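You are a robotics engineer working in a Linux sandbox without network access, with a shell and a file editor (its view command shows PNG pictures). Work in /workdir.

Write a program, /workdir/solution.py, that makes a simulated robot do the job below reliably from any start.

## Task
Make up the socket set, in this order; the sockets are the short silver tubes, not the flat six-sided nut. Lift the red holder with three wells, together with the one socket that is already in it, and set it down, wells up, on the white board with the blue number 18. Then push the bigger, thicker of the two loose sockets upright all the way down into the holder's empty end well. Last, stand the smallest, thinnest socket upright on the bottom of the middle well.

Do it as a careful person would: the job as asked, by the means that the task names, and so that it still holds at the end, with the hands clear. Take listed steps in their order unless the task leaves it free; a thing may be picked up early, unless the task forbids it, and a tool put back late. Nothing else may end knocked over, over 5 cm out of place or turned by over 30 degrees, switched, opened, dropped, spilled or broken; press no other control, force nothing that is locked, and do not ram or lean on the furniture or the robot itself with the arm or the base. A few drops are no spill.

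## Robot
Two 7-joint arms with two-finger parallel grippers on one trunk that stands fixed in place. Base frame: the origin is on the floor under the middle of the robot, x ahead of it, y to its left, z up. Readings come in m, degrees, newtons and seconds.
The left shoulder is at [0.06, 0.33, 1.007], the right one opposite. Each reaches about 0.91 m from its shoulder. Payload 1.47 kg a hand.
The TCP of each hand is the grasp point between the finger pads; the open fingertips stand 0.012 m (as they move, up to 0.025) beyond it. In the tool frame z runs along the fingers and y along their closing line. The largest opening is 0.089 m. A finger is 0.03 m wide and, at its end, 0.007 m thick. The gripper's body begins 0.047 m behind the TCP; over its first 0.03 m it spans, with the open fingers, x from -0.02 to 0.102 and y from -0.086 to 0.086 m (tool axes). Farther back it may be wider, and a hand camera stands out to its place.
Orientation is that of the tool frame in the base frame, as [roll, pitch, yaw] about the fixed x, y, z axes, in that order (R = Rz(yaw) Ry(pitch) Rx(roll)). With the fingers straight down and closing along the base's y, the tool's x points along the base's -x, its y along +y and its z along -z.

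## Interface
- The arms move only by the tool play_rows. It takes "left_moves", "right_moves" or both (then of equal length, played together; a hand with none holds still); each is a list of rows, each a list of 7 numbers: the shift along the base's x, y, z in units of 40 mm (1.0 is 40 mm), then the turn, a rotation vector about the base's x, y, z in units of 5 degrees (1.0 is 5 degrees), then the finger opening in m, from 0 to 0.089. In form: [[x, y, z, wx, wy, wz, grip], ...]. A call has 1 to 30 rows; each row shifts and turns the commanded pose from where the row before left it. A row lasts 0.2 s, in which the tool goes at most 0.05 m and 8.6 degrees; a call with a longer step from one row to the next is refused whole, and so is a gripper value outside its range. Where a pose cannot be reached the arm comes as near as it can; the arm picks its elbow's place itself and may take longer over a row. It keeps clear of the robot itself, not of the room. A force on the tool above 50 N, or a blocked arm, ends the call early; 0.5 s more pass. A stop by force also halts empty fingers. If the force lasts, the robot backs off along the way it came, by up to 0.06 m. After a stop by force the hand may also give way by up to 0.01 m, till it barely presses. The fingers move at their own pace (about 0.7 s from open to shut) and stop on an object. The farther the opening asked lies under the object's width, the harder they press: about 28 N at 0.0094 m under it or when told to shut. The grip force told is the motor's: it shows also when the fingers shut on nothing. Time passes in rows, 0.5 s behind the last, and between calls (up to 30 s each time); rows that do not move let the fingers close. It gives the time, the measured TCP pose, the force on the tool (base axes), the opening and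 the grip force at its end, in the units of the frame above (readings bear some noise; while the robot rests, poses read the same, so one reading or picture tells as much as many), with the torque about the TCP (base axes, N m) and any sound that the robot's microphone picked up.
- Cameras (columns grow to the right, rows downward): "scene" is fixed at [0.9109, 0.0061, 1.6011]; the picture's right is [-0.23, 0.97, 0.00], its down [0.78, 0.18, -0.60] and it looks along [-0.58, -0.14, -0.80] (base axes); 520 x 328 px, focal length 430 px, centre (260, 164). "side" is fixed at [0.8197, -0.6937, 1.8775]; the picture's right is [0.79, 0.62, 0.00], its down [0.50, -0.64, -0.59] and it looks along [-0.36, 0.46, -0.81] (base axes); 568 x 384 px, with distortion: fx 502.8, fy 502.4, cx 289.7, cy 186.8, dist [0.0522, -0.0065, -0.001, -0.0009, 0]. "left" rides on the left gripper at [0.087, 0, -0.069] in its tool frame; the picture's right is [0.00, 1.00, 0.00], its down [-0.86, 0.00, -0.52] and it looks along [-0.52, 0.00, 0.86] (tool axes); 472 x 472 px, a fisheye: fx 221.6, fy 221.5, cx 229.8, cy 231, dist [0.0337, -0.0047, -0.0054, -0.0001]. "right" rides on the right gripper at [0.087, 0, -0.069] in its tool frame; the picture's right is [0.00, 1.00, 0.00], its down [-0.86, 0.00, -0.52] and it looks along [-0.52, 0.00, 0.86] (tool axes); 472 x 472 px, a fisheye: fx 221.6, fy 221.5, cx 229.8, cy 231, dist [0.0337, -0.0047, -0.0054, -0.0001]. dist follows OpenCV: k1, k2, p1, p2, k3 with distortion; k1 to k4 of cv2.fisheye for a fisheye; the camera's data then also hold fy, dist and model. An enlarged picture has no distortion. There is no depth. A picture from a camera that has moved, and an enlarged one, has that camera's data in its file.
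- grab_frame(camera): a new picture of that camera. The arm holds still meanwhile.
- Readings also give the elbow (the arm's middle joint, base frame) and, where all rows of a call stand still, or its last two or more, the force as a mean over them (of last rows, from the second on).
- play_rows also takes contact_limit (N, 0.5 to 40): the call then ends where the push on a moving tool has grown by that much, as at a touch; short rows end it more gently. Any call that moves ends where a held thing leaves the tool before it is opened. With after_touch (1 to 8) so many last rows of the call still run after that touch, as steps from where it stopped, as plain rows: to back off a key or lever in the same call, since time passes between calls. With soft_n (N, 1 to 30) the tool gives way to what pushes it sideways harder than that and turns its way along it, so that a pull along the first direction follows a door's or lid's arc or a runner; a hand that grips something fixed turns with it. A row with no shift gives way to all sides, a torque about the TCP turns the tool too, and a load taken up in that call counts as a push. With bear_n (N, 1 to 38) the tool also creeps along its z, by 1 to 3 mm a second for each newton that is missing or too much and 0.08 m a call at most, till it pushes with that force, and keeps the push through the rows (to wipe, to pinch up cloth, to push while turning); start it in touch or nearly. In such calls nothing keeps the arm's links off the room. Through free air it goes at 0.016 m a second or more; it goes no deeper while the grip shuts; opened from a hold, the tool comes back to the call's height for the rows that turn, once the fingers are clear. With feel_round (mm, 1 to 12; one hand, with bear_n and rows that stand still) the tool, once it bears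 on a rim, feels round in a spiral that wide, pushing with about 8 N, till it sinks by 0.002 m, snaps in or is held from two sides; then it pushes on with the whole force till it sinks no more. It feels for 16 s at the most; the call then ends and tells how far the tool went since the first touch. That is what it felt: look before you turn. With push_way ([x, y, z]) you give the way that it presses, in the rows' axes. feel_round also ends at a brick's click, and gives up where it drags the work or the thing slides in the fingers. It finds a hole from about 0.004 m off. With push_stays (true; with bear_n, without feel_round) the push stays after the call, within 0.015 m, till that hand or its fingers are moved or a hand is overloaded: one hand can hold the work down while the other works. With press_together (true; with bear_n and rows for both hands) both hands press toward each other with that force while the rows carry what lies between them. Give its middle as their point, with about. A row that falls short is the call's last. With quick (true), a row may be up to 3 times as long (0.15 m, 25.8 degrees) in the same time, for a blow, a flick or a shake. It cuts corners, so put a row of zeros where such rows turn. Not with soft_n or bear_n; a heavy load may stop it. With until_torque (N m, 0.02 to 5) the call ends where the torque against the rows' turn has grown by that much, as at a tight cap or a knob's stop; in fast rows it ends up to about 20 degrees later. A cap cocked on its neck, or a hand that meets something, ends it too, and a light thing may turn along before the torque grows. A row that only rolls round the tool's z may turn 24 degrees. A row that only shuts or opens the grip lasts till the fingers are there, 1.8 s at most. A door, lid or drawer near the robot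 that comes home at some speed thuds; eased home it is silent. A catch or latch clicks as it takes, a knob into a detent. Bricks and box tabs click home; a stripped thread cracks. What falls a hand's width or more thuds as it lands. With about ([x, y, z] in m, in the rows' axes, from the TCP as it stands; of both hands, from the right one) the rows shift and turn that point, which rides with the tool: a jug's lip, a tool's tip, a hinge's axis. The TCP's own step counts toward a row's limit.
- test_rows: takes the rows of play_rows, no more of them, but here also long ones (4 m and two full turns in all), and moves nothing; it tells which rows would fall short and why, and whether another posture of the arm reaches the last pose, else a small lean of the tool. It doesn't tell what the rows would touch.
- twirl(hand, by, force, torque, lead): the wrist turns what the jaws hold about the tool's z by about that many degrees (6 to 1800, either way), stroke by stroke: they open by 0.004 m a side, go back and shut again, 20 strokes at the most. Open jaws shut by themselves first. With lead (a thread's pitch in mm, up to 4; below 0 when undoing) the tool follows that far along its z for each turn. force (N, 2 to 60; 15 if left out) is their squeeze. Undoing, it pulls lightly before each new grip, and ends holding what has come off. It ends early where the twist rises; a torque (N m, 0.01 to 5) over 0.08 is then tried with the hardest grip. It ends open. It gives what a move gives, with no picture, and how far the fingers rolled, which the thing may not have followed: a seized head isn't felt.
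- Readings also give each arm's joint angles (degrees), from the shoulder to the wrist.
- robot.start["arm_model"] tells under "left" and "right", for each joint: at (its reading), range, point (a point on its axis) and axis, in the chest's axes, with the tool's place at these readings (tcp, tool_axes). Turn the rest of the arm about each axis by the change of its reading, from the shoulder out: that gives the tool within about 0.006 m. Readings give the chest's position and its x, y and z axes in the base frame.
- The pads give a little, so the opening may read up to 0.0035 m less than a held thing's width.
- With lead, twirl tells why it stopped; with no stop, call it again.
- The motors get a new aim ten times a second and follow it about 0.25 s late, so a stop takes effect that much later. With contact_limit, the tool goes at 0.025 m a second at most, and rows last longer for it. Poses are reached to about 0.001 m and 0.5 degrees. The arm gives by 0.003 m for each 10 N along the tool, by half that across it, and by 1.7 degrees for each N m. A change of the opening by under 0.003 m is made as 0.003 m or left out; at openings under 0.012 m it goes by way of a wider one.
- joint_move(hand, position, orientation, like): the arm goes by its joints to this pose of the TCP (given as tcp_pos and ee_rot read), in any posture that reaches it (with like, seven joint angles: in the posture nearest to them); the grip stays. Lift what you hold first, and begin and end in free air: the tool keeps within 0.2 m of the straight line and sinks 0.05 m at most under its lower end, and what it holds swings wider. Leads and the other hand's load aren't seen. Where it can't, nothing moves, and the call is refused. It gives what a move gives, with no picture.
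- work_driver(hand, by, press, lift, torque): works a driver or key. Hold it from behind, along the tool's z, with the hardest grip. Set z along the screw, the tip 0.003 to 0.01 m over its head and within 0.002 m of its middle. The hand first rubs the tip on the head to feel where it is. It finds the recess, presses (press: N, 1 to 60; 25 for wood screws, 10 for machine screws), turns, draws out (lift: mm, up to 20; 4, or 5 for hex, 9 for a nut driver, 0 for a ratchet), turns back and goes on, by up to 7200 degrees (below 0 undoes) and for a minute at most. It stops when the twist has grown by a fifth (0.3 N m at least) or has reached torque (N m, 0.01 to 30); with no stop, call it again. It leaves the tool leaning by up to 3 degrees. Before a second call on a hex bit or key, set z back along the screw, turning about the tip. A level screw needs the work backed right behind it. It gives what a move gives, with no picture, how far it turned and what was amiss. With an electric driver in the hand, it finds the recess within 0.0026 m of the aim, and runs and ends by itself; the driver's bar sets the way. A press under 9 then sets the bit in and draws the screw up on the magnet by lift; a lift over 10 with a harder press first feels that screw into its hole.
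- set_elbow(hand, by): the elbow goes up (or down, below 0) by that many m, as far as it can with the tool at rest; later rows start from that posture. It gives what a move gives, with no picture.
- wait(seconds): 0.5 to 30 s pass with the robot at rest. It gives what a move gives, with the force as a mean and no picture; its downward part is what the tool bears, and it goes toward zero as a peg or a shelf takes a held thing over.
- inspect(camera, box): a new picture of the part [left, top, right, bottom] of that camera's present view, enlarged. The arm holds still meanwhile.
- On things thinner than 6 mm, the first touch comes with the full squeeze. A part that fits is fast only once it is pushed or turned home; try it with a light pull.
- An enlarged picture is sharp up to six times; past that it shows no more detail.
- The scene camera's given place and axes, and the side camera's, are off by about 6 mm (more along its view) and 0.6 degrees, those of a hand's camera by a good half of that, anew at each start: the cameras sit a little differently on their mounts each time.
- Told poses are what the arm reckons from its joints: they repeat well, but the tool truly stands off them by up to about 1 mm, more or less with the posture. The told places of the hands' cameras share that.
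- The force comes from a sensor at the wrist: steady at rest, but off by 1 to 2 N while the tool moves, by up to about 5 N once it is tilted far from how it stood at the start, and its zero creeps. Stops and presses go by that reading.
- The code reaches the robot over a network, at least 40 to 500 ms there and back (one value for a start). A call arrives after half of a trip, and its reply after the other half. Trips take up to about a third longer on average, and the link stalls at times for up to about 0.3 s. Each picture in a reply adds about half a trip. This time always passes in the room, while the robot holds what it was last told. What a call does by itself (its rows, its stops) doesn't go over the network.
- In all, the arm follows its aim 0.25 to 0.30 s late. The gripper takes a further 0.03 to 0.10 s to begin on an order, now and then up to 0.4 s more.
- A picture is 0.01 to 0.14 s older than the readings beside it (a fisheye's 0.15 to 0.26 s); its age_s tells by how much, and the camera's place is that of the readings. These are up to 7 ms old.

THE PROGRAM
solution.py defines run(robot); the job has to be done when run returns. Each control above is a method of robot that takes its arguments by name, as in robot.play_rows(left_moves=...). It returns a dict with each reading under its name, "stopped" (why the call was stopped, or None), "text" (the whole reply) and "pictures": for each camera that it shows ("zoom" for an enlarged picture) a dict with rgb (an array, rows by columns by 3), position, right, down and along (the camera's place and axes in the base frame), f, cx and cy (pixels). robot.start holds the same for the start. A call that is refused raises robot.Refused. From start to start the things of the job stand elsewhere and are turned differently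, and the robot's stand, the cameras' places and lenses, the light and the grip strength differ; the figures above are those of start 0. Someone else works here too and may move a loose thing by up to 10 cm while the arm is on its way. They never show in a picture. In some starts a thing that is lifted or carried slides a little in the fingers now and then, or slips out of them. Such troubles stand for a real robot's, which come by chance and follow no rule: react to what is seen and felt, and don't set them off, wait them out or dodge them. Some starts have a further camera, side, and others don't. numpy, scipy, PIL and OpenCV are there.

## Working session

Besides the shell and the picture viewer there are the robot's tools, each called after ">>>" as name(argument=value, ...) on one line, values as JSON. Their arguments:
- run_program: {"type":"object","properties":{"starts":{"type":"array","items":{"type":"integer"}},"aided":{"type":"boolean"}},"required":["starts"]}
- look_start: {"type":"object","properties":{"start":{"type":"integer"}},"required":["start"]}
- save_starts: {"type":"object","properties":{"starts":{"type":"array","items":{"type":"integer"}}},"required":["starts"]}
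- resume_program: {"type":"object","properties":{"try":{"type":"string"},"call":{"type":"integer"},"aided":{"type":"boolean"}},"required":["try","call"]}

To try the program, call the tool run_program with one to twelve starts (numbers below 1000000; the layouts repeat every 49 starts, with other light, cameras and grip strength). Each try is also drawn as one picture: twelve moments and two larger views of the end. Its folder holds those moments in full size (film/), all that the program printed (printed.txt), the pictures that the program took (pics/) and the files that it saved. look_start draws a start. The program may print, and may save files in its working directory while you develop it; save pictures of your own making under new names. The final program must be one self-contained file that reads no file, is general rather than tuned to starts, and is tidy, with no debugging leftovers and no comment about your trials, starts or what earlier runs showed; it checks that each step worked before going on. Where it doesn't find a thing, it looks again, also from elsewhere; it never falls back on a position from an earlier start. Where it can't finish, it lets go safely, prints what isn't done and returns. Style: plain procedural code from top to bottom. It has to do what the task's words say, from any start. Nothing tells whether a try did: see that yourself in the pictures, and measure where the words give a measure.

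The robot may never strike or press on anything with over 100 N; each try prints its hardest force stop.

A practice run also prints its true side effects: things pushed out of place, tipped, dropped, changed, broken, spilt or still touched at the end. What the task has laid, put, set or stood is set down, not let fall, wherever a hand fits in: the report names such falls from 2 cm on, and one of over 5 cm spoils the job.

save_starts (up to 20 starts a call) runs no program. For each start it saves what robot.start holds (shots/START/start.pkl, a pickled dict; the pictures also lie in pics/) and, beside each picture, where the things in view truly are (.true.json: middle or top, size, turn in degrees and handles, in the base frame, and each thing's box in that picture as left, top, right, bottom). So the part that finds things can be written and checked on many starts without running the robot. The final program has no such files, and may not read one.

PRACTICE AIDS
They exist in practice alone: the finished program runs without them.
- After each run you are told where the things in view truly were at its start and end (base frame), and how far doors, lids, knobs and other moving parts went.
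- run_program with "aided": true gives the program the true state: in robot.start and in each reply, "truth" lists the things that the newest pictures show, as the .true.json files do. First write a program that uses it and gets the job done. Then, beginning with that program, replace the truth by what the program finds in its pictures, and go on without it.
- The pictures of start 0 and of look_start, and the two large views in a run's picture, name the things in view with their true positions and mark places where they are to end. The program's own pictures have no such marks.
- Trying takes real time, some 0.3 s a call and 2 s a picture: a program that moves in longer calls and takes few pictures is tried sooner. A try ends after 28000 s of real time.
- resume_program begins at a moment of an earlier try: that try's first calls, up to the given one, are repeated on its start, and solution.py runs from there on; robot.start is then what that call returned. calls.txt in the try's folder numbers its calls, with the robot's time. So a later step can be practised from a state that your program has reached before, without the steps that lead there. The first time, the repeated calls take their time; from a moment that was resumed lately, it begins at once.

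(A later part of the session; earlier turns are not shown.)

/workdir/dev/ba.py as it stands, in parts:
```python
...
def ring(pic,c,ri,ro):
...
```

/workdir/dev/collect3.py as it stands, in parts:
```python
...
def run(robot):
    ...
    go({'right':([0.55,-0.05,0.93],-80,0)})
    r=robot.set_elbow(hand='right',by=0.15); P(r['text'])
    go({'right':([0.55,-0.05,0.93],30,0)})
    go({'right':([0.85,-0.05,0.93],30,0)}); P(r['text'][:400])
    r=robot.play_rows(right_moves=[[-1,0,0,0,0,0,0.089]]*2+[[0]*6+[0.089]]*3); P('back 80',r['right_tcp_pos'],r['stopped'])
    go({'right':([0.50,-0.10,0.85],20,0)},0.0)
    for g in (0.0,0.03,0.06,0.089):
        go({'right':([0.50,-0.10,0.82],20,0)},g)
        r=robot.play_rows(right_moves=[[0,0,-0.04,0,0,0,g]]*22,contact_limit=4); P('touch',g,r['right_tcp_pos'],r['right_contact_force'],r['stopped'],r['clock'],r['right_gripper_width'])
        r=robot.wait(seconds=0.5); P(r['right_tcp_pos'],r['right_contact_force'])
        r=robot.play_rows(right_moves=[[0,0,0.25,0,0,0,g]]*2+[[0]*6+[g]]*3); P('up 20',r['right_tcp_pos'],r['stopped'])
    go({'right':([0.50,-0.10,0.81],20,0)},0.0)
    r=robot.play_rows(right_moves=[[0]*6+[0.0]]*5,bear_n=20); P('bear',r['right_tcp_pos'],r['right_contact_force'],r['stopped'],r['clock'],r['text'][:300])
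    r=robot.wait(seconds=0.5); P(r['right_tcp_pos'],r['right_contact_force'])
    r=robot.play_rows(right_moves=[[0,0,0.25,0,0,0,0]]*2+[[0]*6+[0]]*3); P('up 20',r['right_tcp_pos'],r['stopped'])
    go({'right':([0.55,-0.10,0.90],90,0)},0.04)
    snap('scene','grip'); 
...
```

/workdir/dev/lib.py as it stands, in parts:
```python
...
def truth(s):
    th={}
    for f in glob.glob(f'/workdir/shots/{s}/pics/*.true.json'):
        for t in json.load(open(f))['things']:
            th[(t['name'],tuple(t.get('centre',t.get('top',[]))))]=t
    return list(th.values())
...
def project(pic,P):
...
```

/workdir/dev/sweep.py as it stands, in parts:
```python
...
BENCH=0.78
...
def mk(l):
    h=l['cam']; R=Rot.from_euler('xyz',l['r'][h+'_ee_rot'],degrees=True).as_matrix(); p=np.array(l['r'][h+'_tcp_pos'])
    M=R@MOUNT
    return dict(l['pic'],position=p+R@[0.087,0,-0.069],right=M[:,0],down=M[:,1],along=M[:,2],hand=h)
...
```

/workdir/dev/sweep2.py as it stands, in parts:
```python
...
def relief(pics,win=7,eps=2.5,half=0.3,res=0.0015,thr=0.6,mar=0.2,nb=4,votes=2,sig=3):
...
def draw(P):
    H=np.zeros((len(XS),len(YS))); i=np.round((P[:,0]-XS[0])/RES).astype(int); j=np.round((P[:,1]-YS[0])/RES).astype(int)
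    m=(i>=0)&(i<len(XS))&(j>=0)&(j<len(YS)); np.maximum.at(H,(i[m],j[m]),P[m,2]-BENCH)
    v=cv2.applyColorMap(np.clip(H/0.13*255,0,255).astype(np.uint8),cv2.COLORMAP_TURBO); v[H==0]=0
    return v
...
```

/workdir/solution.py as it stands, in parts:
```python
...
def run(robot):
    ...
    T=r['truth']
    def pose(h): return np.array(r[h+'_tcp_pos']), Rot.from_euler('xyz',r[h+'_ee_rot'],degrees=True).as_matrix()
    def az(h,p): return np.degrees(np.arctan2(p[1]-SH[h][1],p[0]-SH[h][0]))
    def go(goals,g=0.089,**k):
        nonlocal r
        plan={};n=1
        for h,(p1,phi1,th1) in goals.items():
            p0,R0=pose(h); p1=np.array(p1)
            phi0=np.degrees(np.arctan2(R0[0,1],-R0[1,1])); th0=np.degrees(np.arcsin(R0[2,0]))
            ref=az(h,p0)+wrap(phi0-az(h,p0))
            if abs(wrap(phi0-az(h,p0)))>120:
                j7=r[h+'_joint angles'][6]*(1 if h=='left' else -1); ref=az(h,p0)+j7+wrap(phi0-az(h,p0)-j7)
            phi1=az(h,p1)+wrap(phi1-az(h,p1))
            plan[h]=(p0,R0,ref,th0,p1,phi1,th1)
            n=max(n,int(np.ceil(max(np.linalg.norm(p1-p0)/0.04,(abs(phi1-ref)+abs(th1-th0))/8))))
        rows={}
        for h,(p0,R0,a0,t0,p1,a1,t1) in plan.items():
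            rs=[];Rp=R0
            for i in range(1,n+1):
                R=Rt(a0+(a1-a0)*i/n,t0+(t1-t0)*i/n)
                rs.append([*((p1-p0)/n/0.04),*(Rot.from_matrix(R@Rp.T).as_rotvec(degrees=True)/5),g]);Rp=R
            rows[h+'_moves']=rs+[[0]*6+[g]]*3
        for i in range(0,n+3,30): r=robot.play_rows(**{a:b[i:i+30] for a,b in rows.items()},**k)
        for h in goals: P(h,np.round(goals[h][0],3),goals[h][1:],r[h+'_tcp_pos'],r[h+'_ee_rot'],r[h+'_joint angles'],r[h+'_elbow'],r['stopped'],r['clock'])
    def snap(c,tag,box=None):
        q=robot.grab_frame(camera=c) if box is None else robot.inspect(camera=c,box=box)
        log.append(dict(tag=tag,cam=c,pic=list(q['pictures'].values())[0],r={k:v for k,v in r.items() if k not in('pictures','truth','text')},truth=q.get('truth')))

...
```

View /workdir/dev/m1.png

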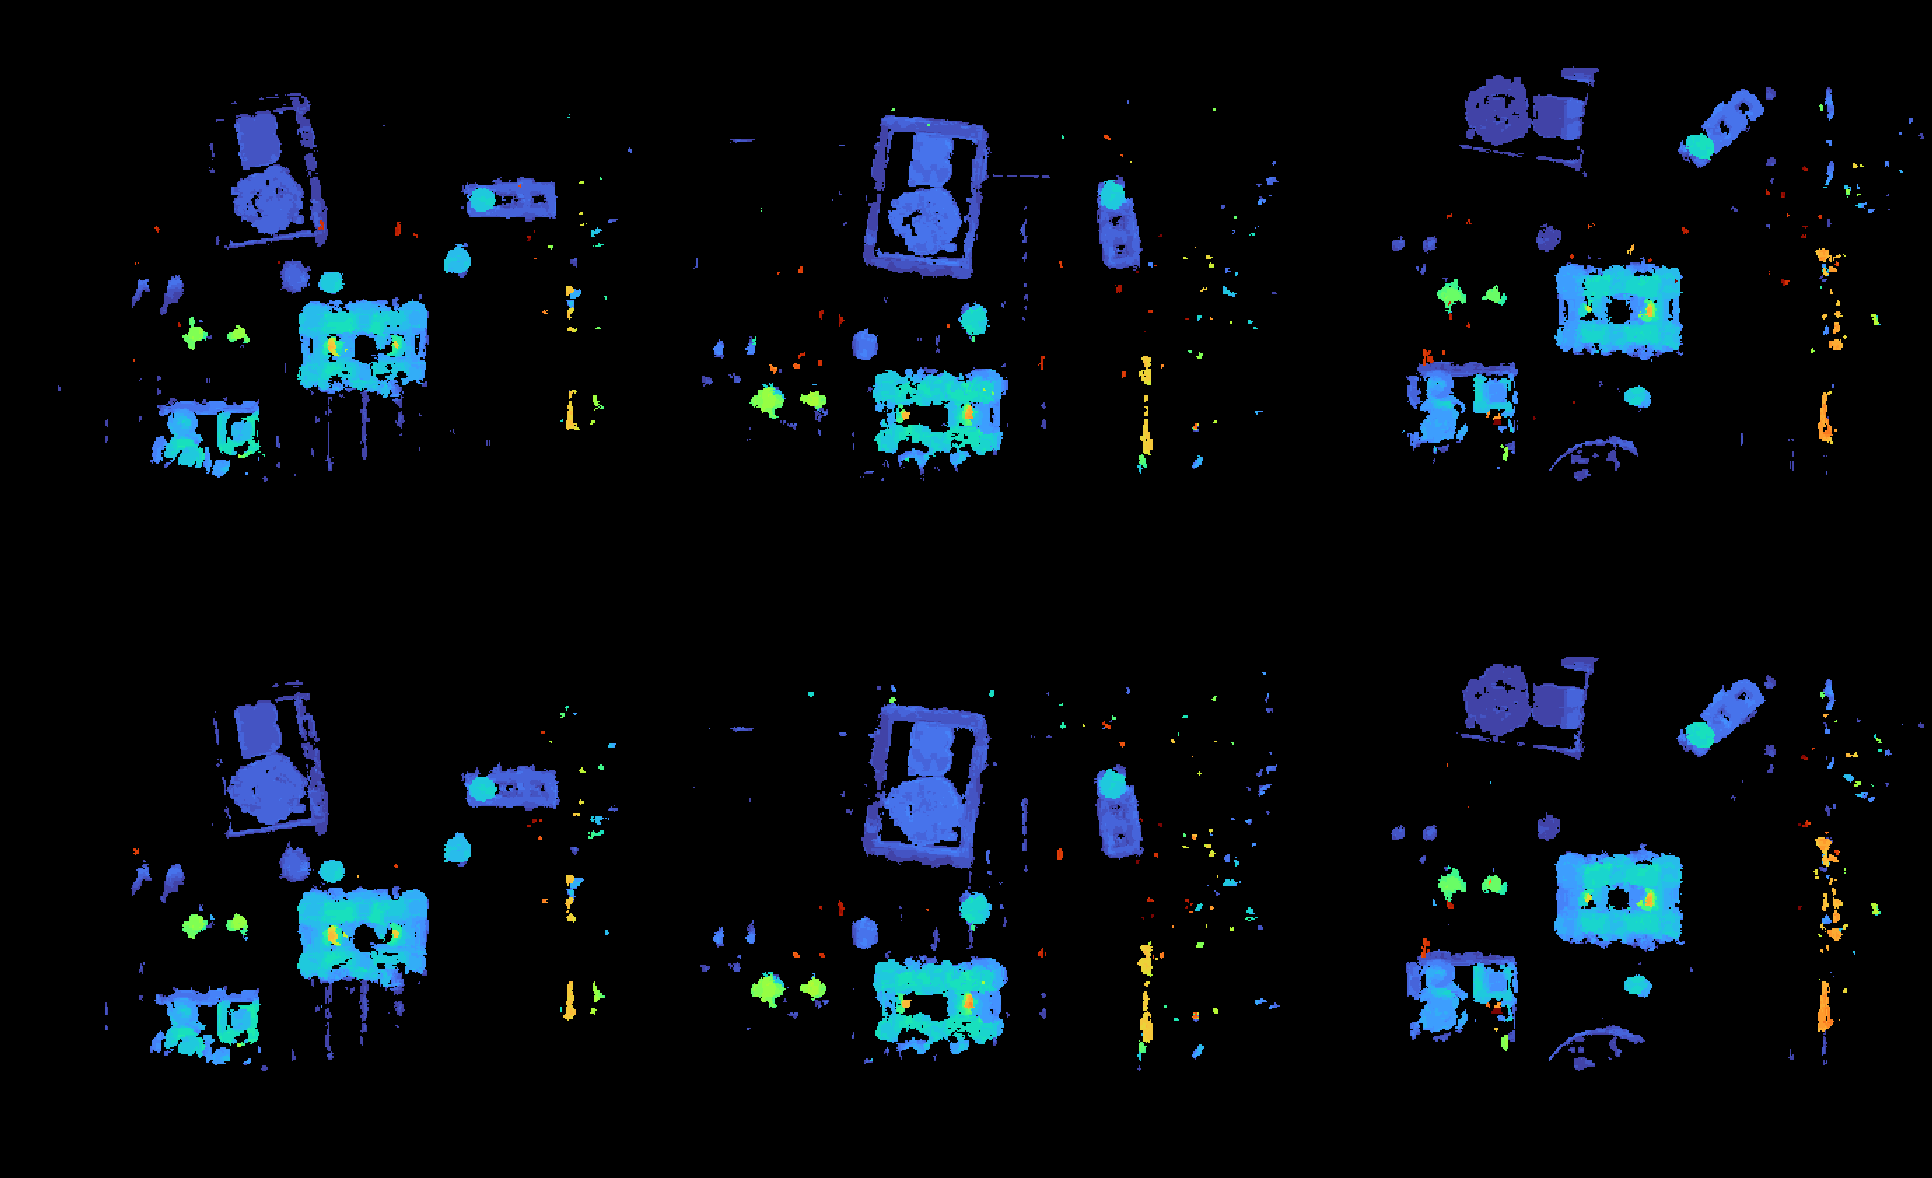

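```bash
cd /workdir/dev; cat > rings.py <<'E'
from sweep import *
from scipy.ndimage import maximum_filter
STEP=0.001
GX=np.arange(0.2,1.05,STEP); GY=np.arange(-0.5,0.42,STEP)
def plan(pic,z):
    X,Y=np.meshgrid(GX,GY,indexing='ij'); P=np.stack([X,Y,np.full_like(X,z)],-1)
    uv=project(pic,P).astype(np.float32)
    ok=(uv[...,1]<258)&(uv[...,1]>3)&(np.hypot(uv[...,0]-pic['cx'],uv[...,1]-pic['cy'])<225)
    d=np.linalg.norm(P-pic['position'],axis=-1); c=(pic['position'][2]-z)/d
    return cv2.remap(pic['rgb'].astype(np.float32),uv[...,0],uv[...,1],cv2.INTER_CUBIC),ok*np.clip((c-0.6)/0.25,0,1)
def ringscore(img,radii):
    g=np.log(cv2.GaussianBlur(img.mean(2).clip(0),(0,0),0.7)+10)
    gx,gy=np.gradient(g); m=np.hypot(gx,gy)+0.025; u,v=gx/m,gy/m; n=np.hypot(u,v)+1e-6
    o=np.arange(-18,19)*STEP; X,Y=np.meshgrid(o,o,indexing='ij'); r=np.hypot(X,Y); a=np.arctan2(Y,X)
    f=lambda im,k:cv2.filter2D(im.astype(np.float32),-1,k.astype(np.float32))
    out=[]
    for ri,ro in radii:
        ki=np.exp(-0.5*((r-ri)/0.0006)**2); ki/=ki.sum(); ko=np.exp(-0.5*((r-ro)/0.0006)**2); ko/=ko.sum()
        inner=f(u,ki*np.cos(a))+f(v,ki*np.sin(a))
        outer=f((u*u-v*v)/n,ko*np.cos(2*a))+f(2*u*v/n,ko*np.sin(2*a))
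        out.append(np.sqrt(inner.clip(0)*outer.clip(0)))
    return np.array(out)
if __name__=='__main__':
  for run,s in [('006',s) for s in(7,9,23,26,10,33)]+[('004',s) for s in(1,4)]:
    L=pickle.load(open(f'../runs/{run}_start{s}/log.pkl','rb'))
    pics=[mk(l) for l in L if l['tag']=='survey']
    S=0;W=0;t=time.time()
    for p in pics:
        img,w=plan(p,BENCH+0.034); sc=ringscore(img,[(0.0053,0.0095),(0.0088,0.0138)])
        S=S+w*np.array([cv2.dilate(a,np.ones((5,5))) for a in sc]); W=W+w
    S=S/(W+0.4); S=np.array([cv2.GaussianBlur(a,(0,0),1.5) for a in S])
    T=[t for t in truth(s) if 'centre' in t]
    print('start',s,round(time.time()-t,1))
    for k in range(2):
        pk=np.argwhere((S[k]==maximum_filter(S[k],25))&(S[k]>0.1)); pk=sorted(pk,key=lambda q:-S[k][tuple(q)])[:5]; o='  '
        for i,j in pk:
            t=min(T,key=lambda t:np.hypot(t['centre'][0]-GX[i],t['centre'][1]-GY[j])); d=np.hypot(t['centre'][0]-GX[i],t['centre'][1]-GY[j])
            o+=f"{S[k,i,j]:.2f} w{W[i,j]:.0f} {t['name'][-6:]}{t.get('size',[0])[0]*1000:.0f} d{d*1000:.0f} | "
        print(o)
E
python3 rings.py
```

```text
start 7 4.2
  0.76 w6 socket18 d4 | 0.53 w5 socket25 d4 | 0.49 w3 attery31 d199 | 0.44 w4 socket26 d4 | 0.30 w0 bolt16 d190 | 
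  0.76 w5 socket25 d2 | 0.68 w4 socket26 d2 | 0.38 w0 bolt16 d191 | 0.34 w5 k plug20 d1 | 0.28 w3 attery31 d195 | 
start 9 4.0
  0.65 w5 socket18 d2 | 0.52 w4 socket25 d3 | 0.41 w2 socket26 d5 | 0.37 w3 attery31 d193 | 0.31 w5 k plug20 d46 | 
  0.70 w4 socket25 d1 | 0.61 w2 socket26 d2 | 0.33 w6 k plug20 d0 | 0.28 w1 holder40 d207 | 0.26 w4 attery31 d123 | 
start 23 4.2
  0.59 w4 socket18 d8 | 0.57 w5 socket25 d1 | 0.48 w5 socket26 d4 | 0.41 w4 nut25 d9 | 0.36 w2 attery31 d183 | 
  0.76 w5 socket25 d1 | 0.56 w5 socket26 d0 | 0.28 w6 k plug20 d3 | 0.26 w2 socket25 d212 | 0.25 w2 attery31 d205 | 
start 26 4.2
  0.58 w3 socket18 d2 | 0.53 w4 holder40 d33 | 0.52 w5 socket26 d7 | 0.39 w2 socket18 d138 | 0.34 w2 socket18 d160 | 
  0.73 w4 holder40 d35 | 0.72 w5 socket26 d5 | 0.32 w5 holder40 d147 | 0.28 w0 socket18 d336 | 0.26 w2 socket18 d142 | 
start 10 4.4
  0.64 w5 socket26 d2 | 0.62 w5 socket25 d2 | 0.47 w2 socket18 d2 | 0.47 w4 nut25 d4 | 0.43 w2 socket18 d107 | 
  0.79 w5 socket25 d1 | 0.71 w5 socket26 d1 | 0.32 w5 socket26 d138 | 0.29 w3 nut25 d154 | 0.27 w2 socket18 d163 | 
start 33 4.6
  0.69 w5 socket18 d5 | 0.55 w5 socket26 d7 | 0.55 w5 socket25 d6 | 0.43 w4 nut25 d5 | 0.36 w2 attery31 d196 | 
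  0.68 w5 socket26 d5 | 0.58 w5 socket25 d3 | 0.33 w5 socket18 d129 | 0.27 w3 attery31 d49 | 0.25 w2 attery31 d145 | 
start 1 3.2
  0.58 w4 socket18 d1 | 0.48 w3 socket26 d1 | 0.44 w3 socket25 d2 | 0.33 w2 nut25 d257 | 0.32 w1 nut25 d368 | 
  0.62 w3 socket26 d1 | 0.56 w2 socket25 d1 | 0.50 w1 nut25 d369 | 0.32 w4 socket18 d129 | 0.30 w1 holder40 d182 | 
start 4 3.3
  0.64 w4 socket18 d1 | 0.54 w3 socket25 d1 | 0.49 w4 socket26 d1 | 0.35 w1 socket25 d247 | 0.34 w3 attery31 d188 | 
  0.68 w4 socket26 d2 | 0.65 w2 socket25 d2 | 0.36 w0 bolt16 d133 | 0.35 w1 socket25 d250 | 0.29 w3 k plug20 d4 | 
```

```bash
cd /workdir
cd dev; python3 - <<'E'
from sweep import *
import ba
# pixel convention: fisheye vs zoom
d=[]
for s in (1,4,23):
    L=pickle.load(open(f'../runs/004_start{s}/log.pkl','rb'))
    b=[t for t in truth(s) if t['name']=='socket' and t['size'][0]==0.026][0]['centre']
    for l0,l1 in zip(L,L[1:]):
        if l0['tag']=='ba' and l1['tag']=='bazoom':
            c=ba.ring(l1['pic'],[b[0],b[1],0.814],0.0089,0.0138)[0][0]; c0=ba.ring(l0['pic'],[b[0],b[1],0.814],0.0089,0.0138)[0][0]
            d.append([*(project(l0['pic'],c0)-project(l0['pic'],c)),l0['pic']['f']/l1['pic']['f']])
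print(np.mean(d,0),np.std(d,0))
ims=[];hs=[]
for s in (7,9,23,26,10,33):
    L=pickle.load(open(f'../runs/006_start{s}/log.pkl','rb'))
    pics=[mk(l) for l in L if l['tag']=='survey']
    for name,z,hx,hy,res,out in(('number board',0.792,0.125,0.095,0.0008,ims),('socket holder',0.796,0.0375,0.075,0.00024,hs)):
        t=[t for t in truth(s) if t['name']==name][0]; a=np.radians(t['yaw']); c=np.array(t['centre'])
        U,V=np.meshgrid(np.arange(-hy,hy,res) if name[0]=='n' else np.arange(-hx,hx,res),np.arange(-hx,hx,res) if name[0]=='n' else np.arange(-hy,hy,res))
        X,Y=(V,U) if name[0]=='n' else (U,-V)
        P=np.stack([c[0]+X*np.cos(a)-Y*np.sin(a),c[1]+X*np.sin(a)+Y*np.cos(a),np.full_like(X,z)],-1)
        p=min(pics,key=lambda p:np.linalg.norm(p['position'][:2]-c[:2]-[0.02,0]))
        uv=project(p,P).astype(np.float32); im=cv2.remap(p['rgb'],uv[...,0],uv[...,1],cv2.INTER_CUBIC)[:,:,::-1].copy()
        h,w=im.shape[:2]; e=(0.07/res,0.1/res) if name[0]=='n' else (0.02/res,0.06/res)
        cv2.rectangle(im,(int(w/2-e[0]),int(h/2-e[1])),(int(w/2+e[0]),int(h/2+e[1])),(0,255,0),1); out.append(im)
A=np.hstack(ims);B=np.hstack(hs); B=cv2.resize(B,(A.shape[1],int(B.shape[0]*A.shape[1]/B.shape[1])))
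cv2.imwrite('m1.png',np.vstack([A,B])); print(A.shape)
E
```

```text
[-0.36216519 -0.36259976  0.74663073] [2.66055821e-01 8.37666454e-02 2.22044605e-16]
(313, 1428, 3)
```

View /workdir/dev/m1.png

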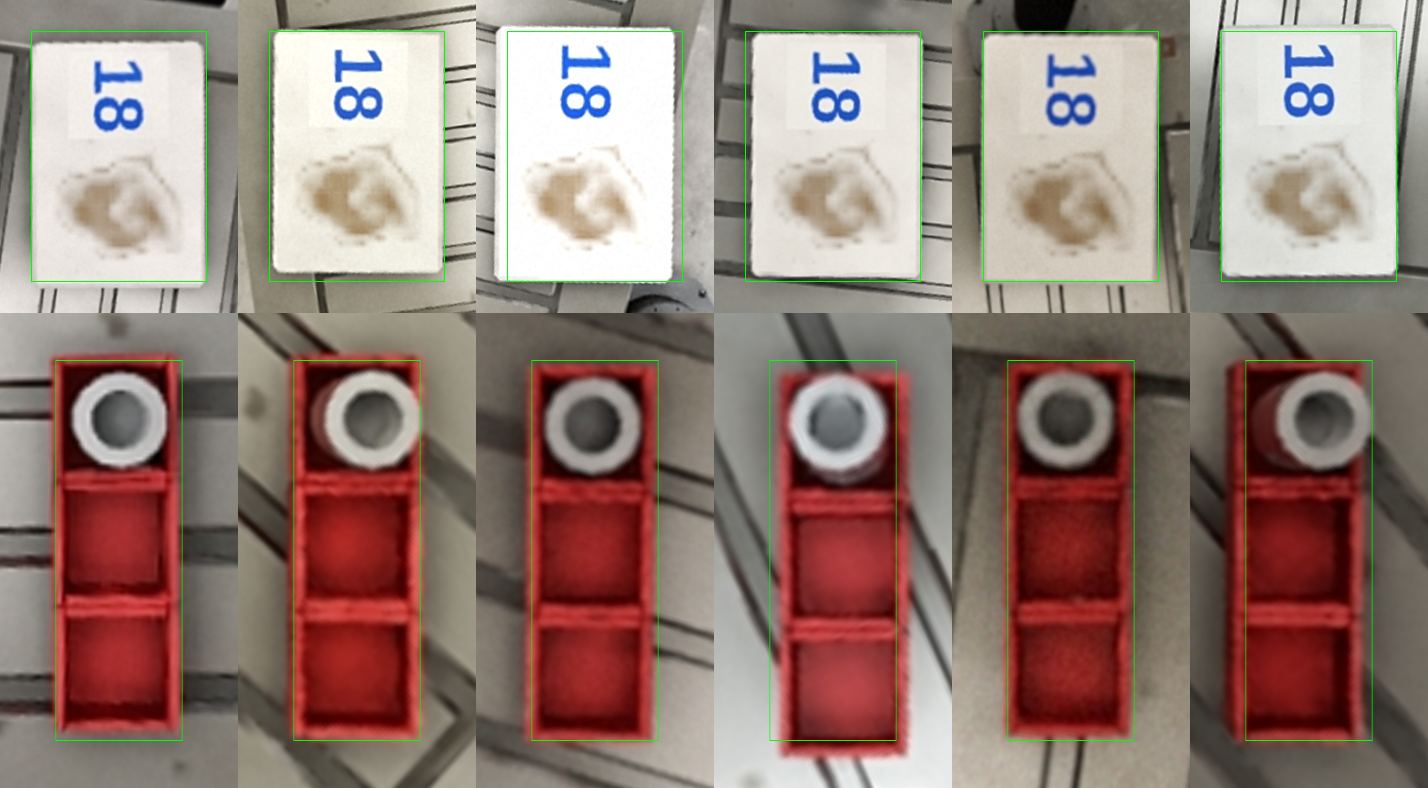

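```bash
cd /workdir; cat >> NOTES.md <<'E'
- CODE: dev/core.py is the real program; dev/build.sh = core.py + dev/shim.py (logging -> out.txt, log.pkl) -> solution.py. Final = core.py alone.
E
cat > dev/core.py <<'E'
"""Make up the socket set: holder onto the board, big socket into its end well, small one into the middle.

A tool pose is [x, y, z, heading, tilt]: the jaws close level, heading is the compass direction of
the hand camera from the TCP, and tilt swings the fingertips that way for more reach.
A thing's place is [x, y, z of its underside, yaw]. Lengths are in metres, angles in degrees.
"""
from types import SimpleNamespace

import cv2
import numpy as np
from scipy.ndimage import gaussian_filter1d, map_coordinates
from scipy.optimize import least_squares
from scipy.spatial import cKDTree
from scipy.spatial.transform import Rotation

# The bench and the parts
BENCH = 0.78
BLOCK = {"holder": (0.12, 0.04, 0.016), "board": (0.2, 0.14, 0.012)}
WELL = {"seated": -0.04, "small": 0.0, "big": 0.04}     # along the holder, from its middle
WELL_FLOOR = 0.003
SOCKET_HEIGHT = 0.034
RING = {"seated": (0.0085, 0.0135), "big": (0.0089, 0.0139), "small": (0.0053, 0.0095)}
WIDTH = {"holder": 0.04, "big": 0.026, "small": 0.018}
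NUMBER_OFFSET = 0.052                                   # the blue digits, along the board

# The robot
SHOULDER = {"left": np.array([0.06, 0.33, 1.007]), "right": np.array([0.06, -0.33, 1.007])}
SIDE = {"left": 1, "right": -1}
CAMERA_PLACE = np.array([0.087, 0.0, -0.069])
CAMERA_AXES = np.array([[0, 1, 0], [-0.856, 0, -0.517], [-0.517, 0, 0.856]]).T
OPEN = 0.089
TRAVEL_Z = 0.93
WORK_CENTRE, WORK_HALF = np.array([0.62, -0.08]), (0.42, 0.5)
UP = np.array([0.0, 0.0, 1.0])


# ---------------------------------------------------------------- geometry

def wrap(angle):
    return (angle + 180) % 360 - 180


def along(angle):
    return np.array([np.cos(np.radians(angle)), np.sin(np.radians(angle)), 0.0])


def bearing(hand, point):
    return np.degrees(np.arctan2(point[1] - SHOULDER[hand][1], point[0] - SHOULDER[hand][0]))


def distance(a, b):
    return float(np.hypot(a[0] - b[0], a[1] - b[1]))


def make_pose(hand, point, heading, tilt=0.0):
    """A tool pose whose heading is counted from the middle of the wrist's range."""
    outward = bearing(hand, point)
    return np.array([*point[:3], outward + wrap(heading - outward), tilt])


def raised(pose, by):
    return pose + [0, 0, by, 0, 0]


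def axes(pose):
    return Rotation.from_euler("ZY", [pose[3], -pose[4]], degrees=True).as_matrix() * [1, -1, -1]


def fingertip(opening):
    """How far the fingertips stand beyond the TCP; the fingers swing on 55 mm links."""
    return np.sqrt(0.055 ** 2 - (0.0355 - (OPEN - opening) / 2) ** 2) - 0.03


def stretch(hand, pose):
    """Distance from shoulder to wrist at this pose."""
    way = axes(pose)[:, 2]
    arm = pose[:3] - SHOULDER[hand]
    across = arm - (arm @ way) * way
    return np.linalg.norm(arm - 0.247 * way - 0.076 * across / np.linalg.norm(across))


def reachable(hand, pose):
    twist = abs(pose[3] - bearing(hand, pose))
    high = raised(pose, max(0.0, TRAVEL_Z - pose[2]))
    return twist <= 140 - pose[4] and all(0.24 < stretch(hand, p) < 0.642 for p in (pose, high))


def well_place(holder, name):
    return np.array([*(holder[:3] + WELL[name] * along(holder[3]) + WELL_FLOOR * UP), 0.0])


def on_block(name, place, point, margin=0.0):
    """Whether points lie over the footprint of the holder or the board, grown by the margin."""
    offset = np.asarray(point)[..., :2] - place[:2]
    return ((abs(offset @ along(place[3])[:2]) < BLOCK[name][0] / 2 + margin)
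            & (abs(offset @ along(place[3] + 90)[:2]) < BLOCK[name][1] / 2 + margin))


def top_points(name, place):
    """Points that cover a thing's top."""
    if name in BLOCK:
        length, width, height = BLOCK[name]
        u, v = np.meshgrid(np.linspace(-length / 2, length / 2, 21), np.linspace(-width / 2, width / 2, 11))
        return place[:3] + height * UP + np.outer(u, along(place[3])) + np.outer(v, along(place[3] + 90))
    return place[:3] + SOCKET_HEIGHT * UP + RING[name][1] * np.array([along(a) for a in range(0, 360, 20)])


# ---------------------------------------------------------------- motion

def tool_frame(s, hand):
    turn = Rotation.from_euler("xyz", s.now[hand + "_ee_rot"], degrees=True).as_matrix()
    return np.array(s.now[hand + "_tcp_pos"]), turn


def tool_pose(s, hand):
    point, turn = tool_frame(s, hand)
    rough = bearing(hand, point) + SIDE[hand] * s.now[hand + "_joint angles"][6]
    heading = np.degrees(np.arctan2(turn[0, 1], -turn[1, 1]))
    return np.array([*point, rough + wrap(heading - rough), np.degrees(np.arctan2(turn[2, 0], -turn[2, 2]))])


def play(s, hand, rows, **options):
    s.now = s.robot.play_rows(**{hand + "_moves": rows}, **options)
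    return s.now["stopped"]


def still(s, hand, count):
    return [[0.0] * 6 + [s.grip[hand]]] * count


def rows_through(s, hand, poses):
    point, turn = tool_frame(s, hand)
    rows = []
    for pose in poses:
        spin = Rotation.from_matrix(axes(pose) @ turn.T).as_rotvec(degrees=True)
        rows.append([*((pose[:3] - point) / 0.04).tolist(), *(spin / 5).tolist(), s.grip[hand]])
        point, turn = pose[:3], axes(pose)
    return rows


def holding(s, hand):
    return s.grip[hand] == 0 and s.now[hand + "_gripper_width"] > 0.008


def move(s, hand, goal, within=0.004):
    """Go straight to a pose through free air, easing in and out."""
    loaded = holding(s, hand)
    for _ in range(3):
        start = tool_pose(s, hand)
        way = goal - start
        count = 1.5 * max(np.linalg.norm(way[:3]) / (0.03 if loaded else 0.045), abs(way[3:]).sum() / 7.5, 1)
        legs = int(np.ceil(count / 27))
        t = np.linspace(0, 1, int(np.ceil(count / legs)) + 1)[1:]
        for leg in range(legs):
            poses = start + np.outer((leg + t * t * (3 - 2 * t)) / legs, way)
            stopped = play(s, hand, rows_through(s, hand, poses) + still(s, hand, 2))
            if stopped or (loaded and not holding(s, hand)):
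                raise RuntimeError(stopped or "the part left the fingers")
        miss = goal - tool_pose(s, hand)
        if np.linalg.norm(miss[:3]) < within and abs(miss[3:]).max() < 2:
            return
    if np.linalg.norm(miss[:3]) > 0.004 or abs(miss[3:]).max() > 3:
        raise RuntimeError(f"the {hand} hand does not get to its pose")


def feel_down(s, hand, depth, force, step=0.001):
    """Go down by that depth at most; true if the force was met on the way."""
    count = int(np.ceil(depth / step))
    for done in range(0, count, 28):
        rows = [[0, 0, -depth / count / 0.04, 0, 0, 0, s.grip[hand]]] * min(28, count - done)
        if play(s, hand, rows + still(s, hand, 2), contact_limit=force):
            return True
    return False


def set_grip(s, hand, opening):
    s.grip[hand] = float(opening)
    play(s, hand, still(s, hand, 3))


def rise(s, hand):
    """Go up to the travel height, drawing the arm in where it would be too stretched."""
    pose = tool_pose(s, hand)
    if pose[2] < TRAVEL_Z - 0.005:
        pose[2] = TRAVEL_Z
        while stretch(hand, pose) > 0.645:
            pose[:3] -= 0.003 * along(bearing(hand, pose))
        move(s, hand, pose)


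def gate_pose(hand):
    return make_pose(hand, [0.46, 0.25 * SIDE[hand], 1.1], 0)


def park(s, hand):
    if hand not in s.parked:
        rise(s, hand)
        move(s, hand, gate_pose(hand))
        move(s, hand, make_pose(hand, [0.36, 0.57 * SIDE[hand], 1.15], 35 * SIDE[hand]))
        s.parked.add(hand)


def use(s, hand):
    """Give this hand the bench to itself."""
    park(s, "left" if hand == "right" else "right")
    s.hand = hand
    if hand in s.parked:
        s.parked.remove(hand)
        move(s, hand, gate_pose(hand))


def travel(s, hand, goal):
    """Take an empty hand over the clutter and down to a pose."""
    use(s, hand)
    rise(s, hand)
    if goal[2] < TRAVEL_Z - 0.005:
        move(s, hand, raised(goal, TRAVEL_Z - goal[2]))
    move(s, hand, goal)


# ---------------------------------------------------------------- pictures

def project(pic, points):
    offset = np.asarray(points) - pic["position"]
    x, y, z = offset @ pic["right"], offset @ pic["down"], offset @ pic["along"]
    k = pic.get("dist")
    if pic.get("model") == "fisheye":
        radius = np.hypot(x, y) + 1e-9
        angle = np.arctan2(radius, z)
        scale = angle * np.polyval([*k[::-1], 1], angle ** 2) / radius
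    else:
        scale = 1 / np.maximum(z, 1e-3)
        if k is not None:
            scale = scale * (1 + k[0] * np.minimum((x * x + y * y) * scale ** 2, 1))
    return np.stack([pic["cx"] + pic["f"] * x * scale, pic["cy"] + pic.get("fy", pic["f"]) * y * scale], -1)


def mounted(pic, mount):
    """A hand camera's picture, placed by the tool's pose and the mount's error (mm, degrees)."""
    point, turn = pic["tool"]
    view = turn @ CAMERA_AXES @ Rotation.from_rotvec(mount[3:], degrees=True).as_matrix()
    return dict(pic, position=point + turn @ (CAMERA_PLACE + mount[:3] / 1000),
                right=view[:, 0], down=view[:, 1], along=view[:, 2])


def photo(s, camera, centre=None, radius=0.0):
    """A new picture, enlarged to what lies within the radius of a point if one is given."""
    lens = s.robot.start["pictures"][camera]
    rig = {"camera": camera}
    if camera in SIDE:
        rig["tool"] = tool_frame(s, camera)
        lens = mounted(dict(lens, **rig), s.mount[camera])
    if centre is None:
        pic = s.robot.grab_frame(camera=camera)["pictures"][camera]
    else:
        rim = project(lens, centre[:3] + radius * np.array([along(a) for a in range(0, 360, 30)]))
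        size = lens["rgb"].shape[1::-1]
        low = np.clip(rim.min(0), 0, np.subtract(size, 60))
        high = np.clip(rim.max(0), low + 59, size)
        pic = s.robot.inspect(camera=camera, box=[int(v) for v in (*low, *high)])["pictures"]["zoom"]
    pic = dict(pic, **rig)
    return mounted(pic, s.mount[camera]) if camera in SIDE else pic


def brightness(rgb):
    return np.log(rgb.mean(2) + 15.0)


def redness(rgb):
    rgb = rgb.astype(np.float32)
    return np.clip((rgb[..., 0] - rgb[..., 1:].max(2)) / (rgb[..., 0] + 12), 0, 0.55) / 0.55


def blueness(rgb):
    rgb = rgb.astype(np.float32)
    return np.clip((rgb[..., 2] - rgb[..., 0]) / (rgb[..., 2] + 20) * 3 - 0.4, 0, 1)


def sample(pic, image, points):
    pixels = project(pic, points)
    return map_coordinates(image, [pixels[..., 1], pixels[..., 0]], order=1, mode="nearest")


def level_grid(centre, half, step, z):
    x, y = np.meshgrid(centre[0] + np.arange(-half[0], half[0], step),
                       centre[1] + np.arange(-half[1], half[1], step), indexing="ij")
    return np.stack([x, y, np.full_like(x, z)], -1)


def plan_view(pic, grid):
    """The picture laid on a level grid, and how well it shows each cell (0 to 1)."""
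    pixels = project(pic, grid).astype(np.float32)
    image = cv2.remap(pic["rgb"], pixels[..., 0], pixels[..., 1], cv2.INTER_CUBIC).astype(np.float32)
    rays = grid - pic["position"]
    rays /= np.linalg.norm(rays, axis=-1, keepdims=True)
    weight = np.clip((-rays[..., 2] - 0.45) / 0.4, 0, 1) ** 2
    weight *= ((pixels > 2) & (pixels < np.subtract(pic["rgb"].shape[1::-1], 3))).all(-1)
    if "tool" in pic:
        ahead = rays @ pic["along"]
        slope = rays @ pic["down"] / np.maximum(ahead, 1e-3)
        weight *= (ahead > 0.53) * np.select([slope < 0.12, slope < 0.7], [1, 0.1])   # fingers and body
    return image, weight


def mosaic(pics, grid, feature):
    """The weighted mean of a feature over several pictures' plan views."""
    total, weights = 0.0, 0.0
    for pic in pics:
        image, weight = plan_view(pic, grid)
        total, weights = total + weight * feature(image.clip(0)), weights + weight
    return (total / (weights + (0.3 if len(pics) > 1 else 0.005))).astype(np.float32)


# ---------------------------------------------------------------- finding things from afar

def correlate(image, kernel):
    return cv2.filter2D(image.astype(np.float32), -1, kernel.astype(np.float32))


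def ring_score(image, name):
    """For a plan view in 1 mm cells: how much each cell looks like the middle of a socket's top."""
    gx, gy = np.gradient(cv2.GaussianBlur(brightness(image), (0, 0), 0.7))
    edge = (gx + 1j * gy) / (np.hypot(gx, gy) + 0.025)
    cells = np.arange(-18, 19) * 0.001
    spot = cells[:, None] + 1j * cells
    score = 1.0
    for order, radius in enumerate(RING[name], 1):      # the bore is darker; the outside may be either
        band = np.exp(-0.5 * ((abs(spot) - radius) / 0.0006) ** 2)
        kernel = band / band.sum() * np.exp(1j * order * np.angle(spot))
        field = abs(edge) * np.exp(1j * order * np.angle(edge))
        score = score * (correlate(field.real, kernel.real) + correlate(field.imag, kernel.imag)).clip(0)
    return cv2.dilate(np.sqrt(score), np.ones((4, 4)))


def spot_rings(pics, name, centre, half, base):
    """Likely places of an upright socket as (score, place), the best first."""
    grid = level_grid(centre, half, 0.001, base + SOCKET_HEIGHT)
    score = cv2.GaussianBlur(mosaic(pics, grid, lambda image: ring_score(image, name)), (0, 0), 1.5)
    peaks = np.argwhere((score == cv2.dilate(score, np.ones((25, 25)))) & (score > 0.25))
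    found = [(float(score[i, j]), np.array([*grid[i, j, :2], base, 0.0])) for i, j in peaks]
    return sorted(found, key=lambda entry: -entry[0])


def spot_block(pics, name, centre, half, base):
    """The likeliest place of the holder or the board as (score, place)."""
    length, width, height = BLOCK[name]
    grid = level_grid(centre, half, 0.002, base + height)
    if name == "holder":
        colour = mosaic(pics, grid, redness)
    else:
        colour = mosaic(pics, grid, blueness)
        slopes = [mosaic(pics, grid, lambda image: np.tanh(6 * np.gradient(
            cv2.GaussianBlur(brightness(image), (0, 0), 1.2), axis=axis))) for axis in (0, 1)]
    cells = np.arange(-68, 69) * 0.002
    best = (0.0, None)
    for yaw in range(0, 180 if name == "holder" else 360, 4):
        c, n = along(yaw)[:2]
        u, v = cells[:, None] * c + cells * n, cells * c - cells[:, None] * n
        outside = np.maximum(abs(u) - length / 2, abs(v) - width / 2)
        if name == "holder":
            body, surround = outside < 0, (outside > 0.003) & (outside < 0.012)
            score = correlate(colour, body / body.sum() - 1.5 * surround / surround.sum())
        else:
            body = (abs(u - NUMBER_OFFSET) < 0.03) & (abs(v) < 0.021)
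            surround = (outside < 0) & ~((abs(u - NUMBER_OFFSET) < 0.038) & (abs(v) < 0.03))
            score = correlate(colour, body / body.sum() - 4 * surround / surround.sum()).clip(-1, 0.4)
            edge = np.exp(-0.5 * (outside / 0.002) ** 2)
            for slope, outward in zip(slopes, np.gradient(outside / 0.002)):
                score -= 1.5 * correlate(slope, edge * outward / edge.sum())
        i, j = np.unravel_index(score.argmax(), score.shape)
        if score[i, j] > best[0]:
            best = (float(score[i, j]), np.array([*grid[i, j, :2], base, yaw]))
    return best


def relief(pics):
    """Stereo over one hand's survey: points that stand above the bench, and points on it."""
    step, half = 0.00175, 0.28
    heights = BENCH + np.arange(-0.021, 0.16, 0.0035)
    mix = np.array([[0.58, 0.58, 0.58], [1.8, -1.8, 0], [0.9, 0.9, -1.8]], np.float32)   # stresses colour
    views = []
    for pic in pics:
        grid = level_grid(pic["position"], (half, half), step, BENCH)
        image, weight = plan_view(pic, grid)
        seen = weight > 0.11
        image = cv2.transform(image * float(128 / np.median(image[seen])), mix)
        detail = cv2.GaussianBlur(image, (0, 0), 0.5) - cv2.GaussianBlur(image, (0, 0), 2.5)
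        views.append((pic["position"], grid, detail * seen[..., None]))

    def agreement(a, b):
        return cv2.blur(cv2.transform(a * b, np.ones((1, 3), np.float32)), (5, 5))

    clouds = []
    for eye, grid, detail in views:
        others = sorted(views, key=lambda view: np.linalg.norm(view[0] - eye))[1:5]
        energy = agreement(detail, detail) + 45
        match = []
        for z in heights:
            scores = []
            for other, _, other_detail in others:
                spread = (other[2] - BENCH) / (other[2] - z)
                scale = spread * (eye[2] - z) / (eye[2] - BENCH)
                shift = ((eye - other)[:2] * spread + half * (1 - scale)) / step
                moved = cv2.warpAffine(other_detail, np.array([[scale, 0, shift[1]], [0, scale, shift[0]]]),
                                       detail.shape[:2], flags=cv2.INTER_LINEAR | cv2.WARP_INVERSE_MAP)
                scores.append(2 * agreement(detail, moved) / (energy + agreement(moved, moved)))
            match.append(np.sort(scores, 0)[-2:].mean(0))
        match = np.array(match)
        z = heights[match.argmax(0)]
        rival = np.where(abs(heights[:, None, None] - z) > 0.0125, match, -1).max(0)
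        sure = (match.max(0) > 0.5) & (match.max(0) > rival + 0.1)
        clouds.append(eye + (grid[sure] - eye) * ((eye[2] - z[sure]) / (eye[2] - BENCH))[:, None])
    points = np.vstack(clouds)
    level = points[abs(points[:, 2] - BENCH) < 0.005]
    points = points[points[:, 2] > BENCH + 0.008]
    votes = sum(np.isfinite(cKDTree(cloud).query(points, distance_upper_bound=0.004)[0]) for cloud in clouds)
    points = points[votes >= 3]
    company = cKDTree(points).query(points, k=30)[0][:, -1]
    return points[company < 0.007], level


# ---------------------------------------------------------------- measuring things from close by

def edge_offsets(pic, image, points, normals, span, signed):
    """Along each normal: where the image falls most steeply (or changes, if unsigned), and how steeply."""
    steps = np.linspace(-span, span, 33)
    profile = sample(pic, image, points[:, None] + normals[:, None] * steps[:, None])
    fall = -gaussian_filter1d(profile, 2, axis=1, order=1) / (steps[1] - steps[0]) / 1000
    fall = np.where(np.reshape(signed, (-1, 1)), fall, abs(fall))
    index = fall.argmax(1)
    return steps[index], fall.max(1) * ((index > 0) & (index < 32))


def fit_ring(pic, name, top, reach=0.012, hinge=None):
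    """Fit a socket's top face near a point: its middle, its axis and the share of its edges that was seen.

    With a hinge, the socket is in the fingers and may have slid or swung about that axis.
    """
    image = cv2.GaussianBlur(brightness(pic["rgb"]), (0, 0), 0.8)
    inner, outer = RING[name]
    circle = np.array([along(a) for a in np.arange(0, 360, 7.5)])
    spots = level_grid(top, (reach, reach), 0.001, top[2]).reshape(-1, 1, 3)
    best = -np.inf
    for swing in ([0] if hinge is None else range(-30, 31, 6)):
        turn = Rotation.from_rotvec(swing * (UP if hinge is None else hinge), degrees=True)
        bore, face, beyond = (sample(pic, image, spots + radius * turn.apply(circle[::2]))
                              for radius in (inner - 0.0012, (inner + outer) / 2, outer + 0.0012))
        score = (np.tanh(8 * (face - bore)) + np.tanh(8 * abs(face - beyond))).mean(1) - 4 * face.std(1)
        if score.max() > best:
            best, centre, lean = score.max(), spots[score.argmax(), 0], turn.as_rotvec(degrees=True)[:2]
    radii = np.repeat([inner, outer], len(circle))
    sure = np.array([4.0, 1.0, 1.0] if hinge is None else [0.15, 0.1, 0.1])     # of height and lean
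    guess = np.array([*(centre * 1000), *lean])

    def frame(x):
        return x[:3] / 1000, Rotation.from_rotvec([x[3], x[4], 0], degrees=True)

    def errors(x):
        middle, turn = frame(x)
        axis = turn.apply(UP)
        hits = pic["position"] + rays * ((middle - pic["position"]) @ axis / (rays @ axis))[:, None]
        off = (np.linalg.norm(hits - middle, axis=1) - radii) * 1000
        return np.concatenate([off * weight, 0.1 * sure * [x[2] - top[2] * 1000, x[3], x[4]]])

    for span in (0.002, 0.0015, 0.001):
        centre, turn = frame(guess)
        spokes = turn.apply(np.vstack([circle, circle]))
        normals = spokes * np.where(radii == inner, -1, 1)[:, None]
        offsets, steep = edge_offsets(pic, image, centre + spokes * radii[:, None], normals, span, radii == inner)
        rays = centre + spokes * radii[:, None] + normals * offsets[:, None] - pic["position"]
        weight = np.clip(steep / 0.1, 0, 1)
        guess = least_squares(errors, guess, loss="cauchy", f_scale=0.25).x
    centre, turn = frame(guess)
    good = (steep > 0.04) & (abs(errors(guess)[:-3]) < 0.45 * weight)
    return centre, turn.apply(UP), min(good[:len(circle)].mean(), good[len(circle):].mean())


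def silhouette(pic, name, place):
    """Points on the outline that the camera sees of a block, their outward normals and their sides."""
    length, width, height = BLOCK[name]
    points, normals, sides = [], [], []
    for side, (out, span) in enumerate([(length, width), (width, length)] * 2):
        normal = along(place[3] + 90 * side)
        middle = place[:3] + normal * out / 2
        if (pic["position"] - middle) @ normal < 0:
            middle = middle + height * UP
        for t in np.linspace(-0.43, 0.43, 16 + 16 * (side % 2)):
            points.append(middle + t * span * along(place[3] + 90 * side + 90))
            normals.append(normal)
            sides.append(side)
    return np.array(points), np.array(normals), np.array(sides)


def fit_block(pic, name, place):
    """Fit the holder's or the board's outline near a place: the place, and the share of edge that was seen."""
    red = name == "holder"
    image = cv2.GaussianBlur(redness(pic["rgb"]) if red else brightness(pic["rgb"]), (0, 0), 1.0)
    shifts = level_grid([0, 0], (0.0161, 0.0161), 0.002, 0.0).reshape(-1, 1, 3)
    best = -np.inf
    for turn in range(-10, 11, 2):
        points, normals, _ = silhouette(pic, name, place + [0, 0, 0, turn])
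        fall = sample(pic, image, points + shifts - 0.002 * normals) \
            - sample(pic, image, points + shifts + 0.002 * normals)
        score = (fall if red else np.tanh(5 * fall).clip(-0.2)).mean(1)
        if score.max() > best:
            best, found = score.max(), place + [*shifts[score.argmax(), 0], turn]
    slack, least = (0.8, 0.15) if red else (2.0, 0.03)
    for span in (0.004, 0.003, 0.003):
        points, normals, sides = silhouette(pic, name, found)
        offsets, steep = edge_offsets(pic, image, points, normals, span, red)
        lever = np.cross(points - found[:3], normals)[:, 2] * np.radians(1000)
        effect = np.column_stack([normals[:, :2], lever])
        change = least_squares(lambda x: np.append((effect @ x - offsets * 1000) * (steep > least), 0.05 * x),
                               np.zeros(3), loss="cauchy", f_scale=slack / 2).x
        found = found + [change[0] / 1000, change[1] / 1000, 0, change[2]]
    good = (steep > least) & (abs(effect @ change - offsets * 1000) < slack)
    shares = [good[sides == side].mean() for side in range(4)]
    return found, min(shares[0] + shares[2], shares[1] + shares[3]) / 2


def measure(pic, name, place):
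    """The exact place of a thing that stands about there, or None if the picture does not show it."""
    if name in BLOCK:
        found, seen = fit_block(pic, name, place)
        return found if seen > 0.22 else None
    top, _, seen = fit_ring(pic, name, place[:3] + SOCKET_HEIGHT * UP)
    return np.array([*top[:2], place[2], 0.0]) if seen > 0.55 else None


def close_photo(s, hand, name, place):
    if name == "board":
        return photo(s, hand)
    if name == "holder":
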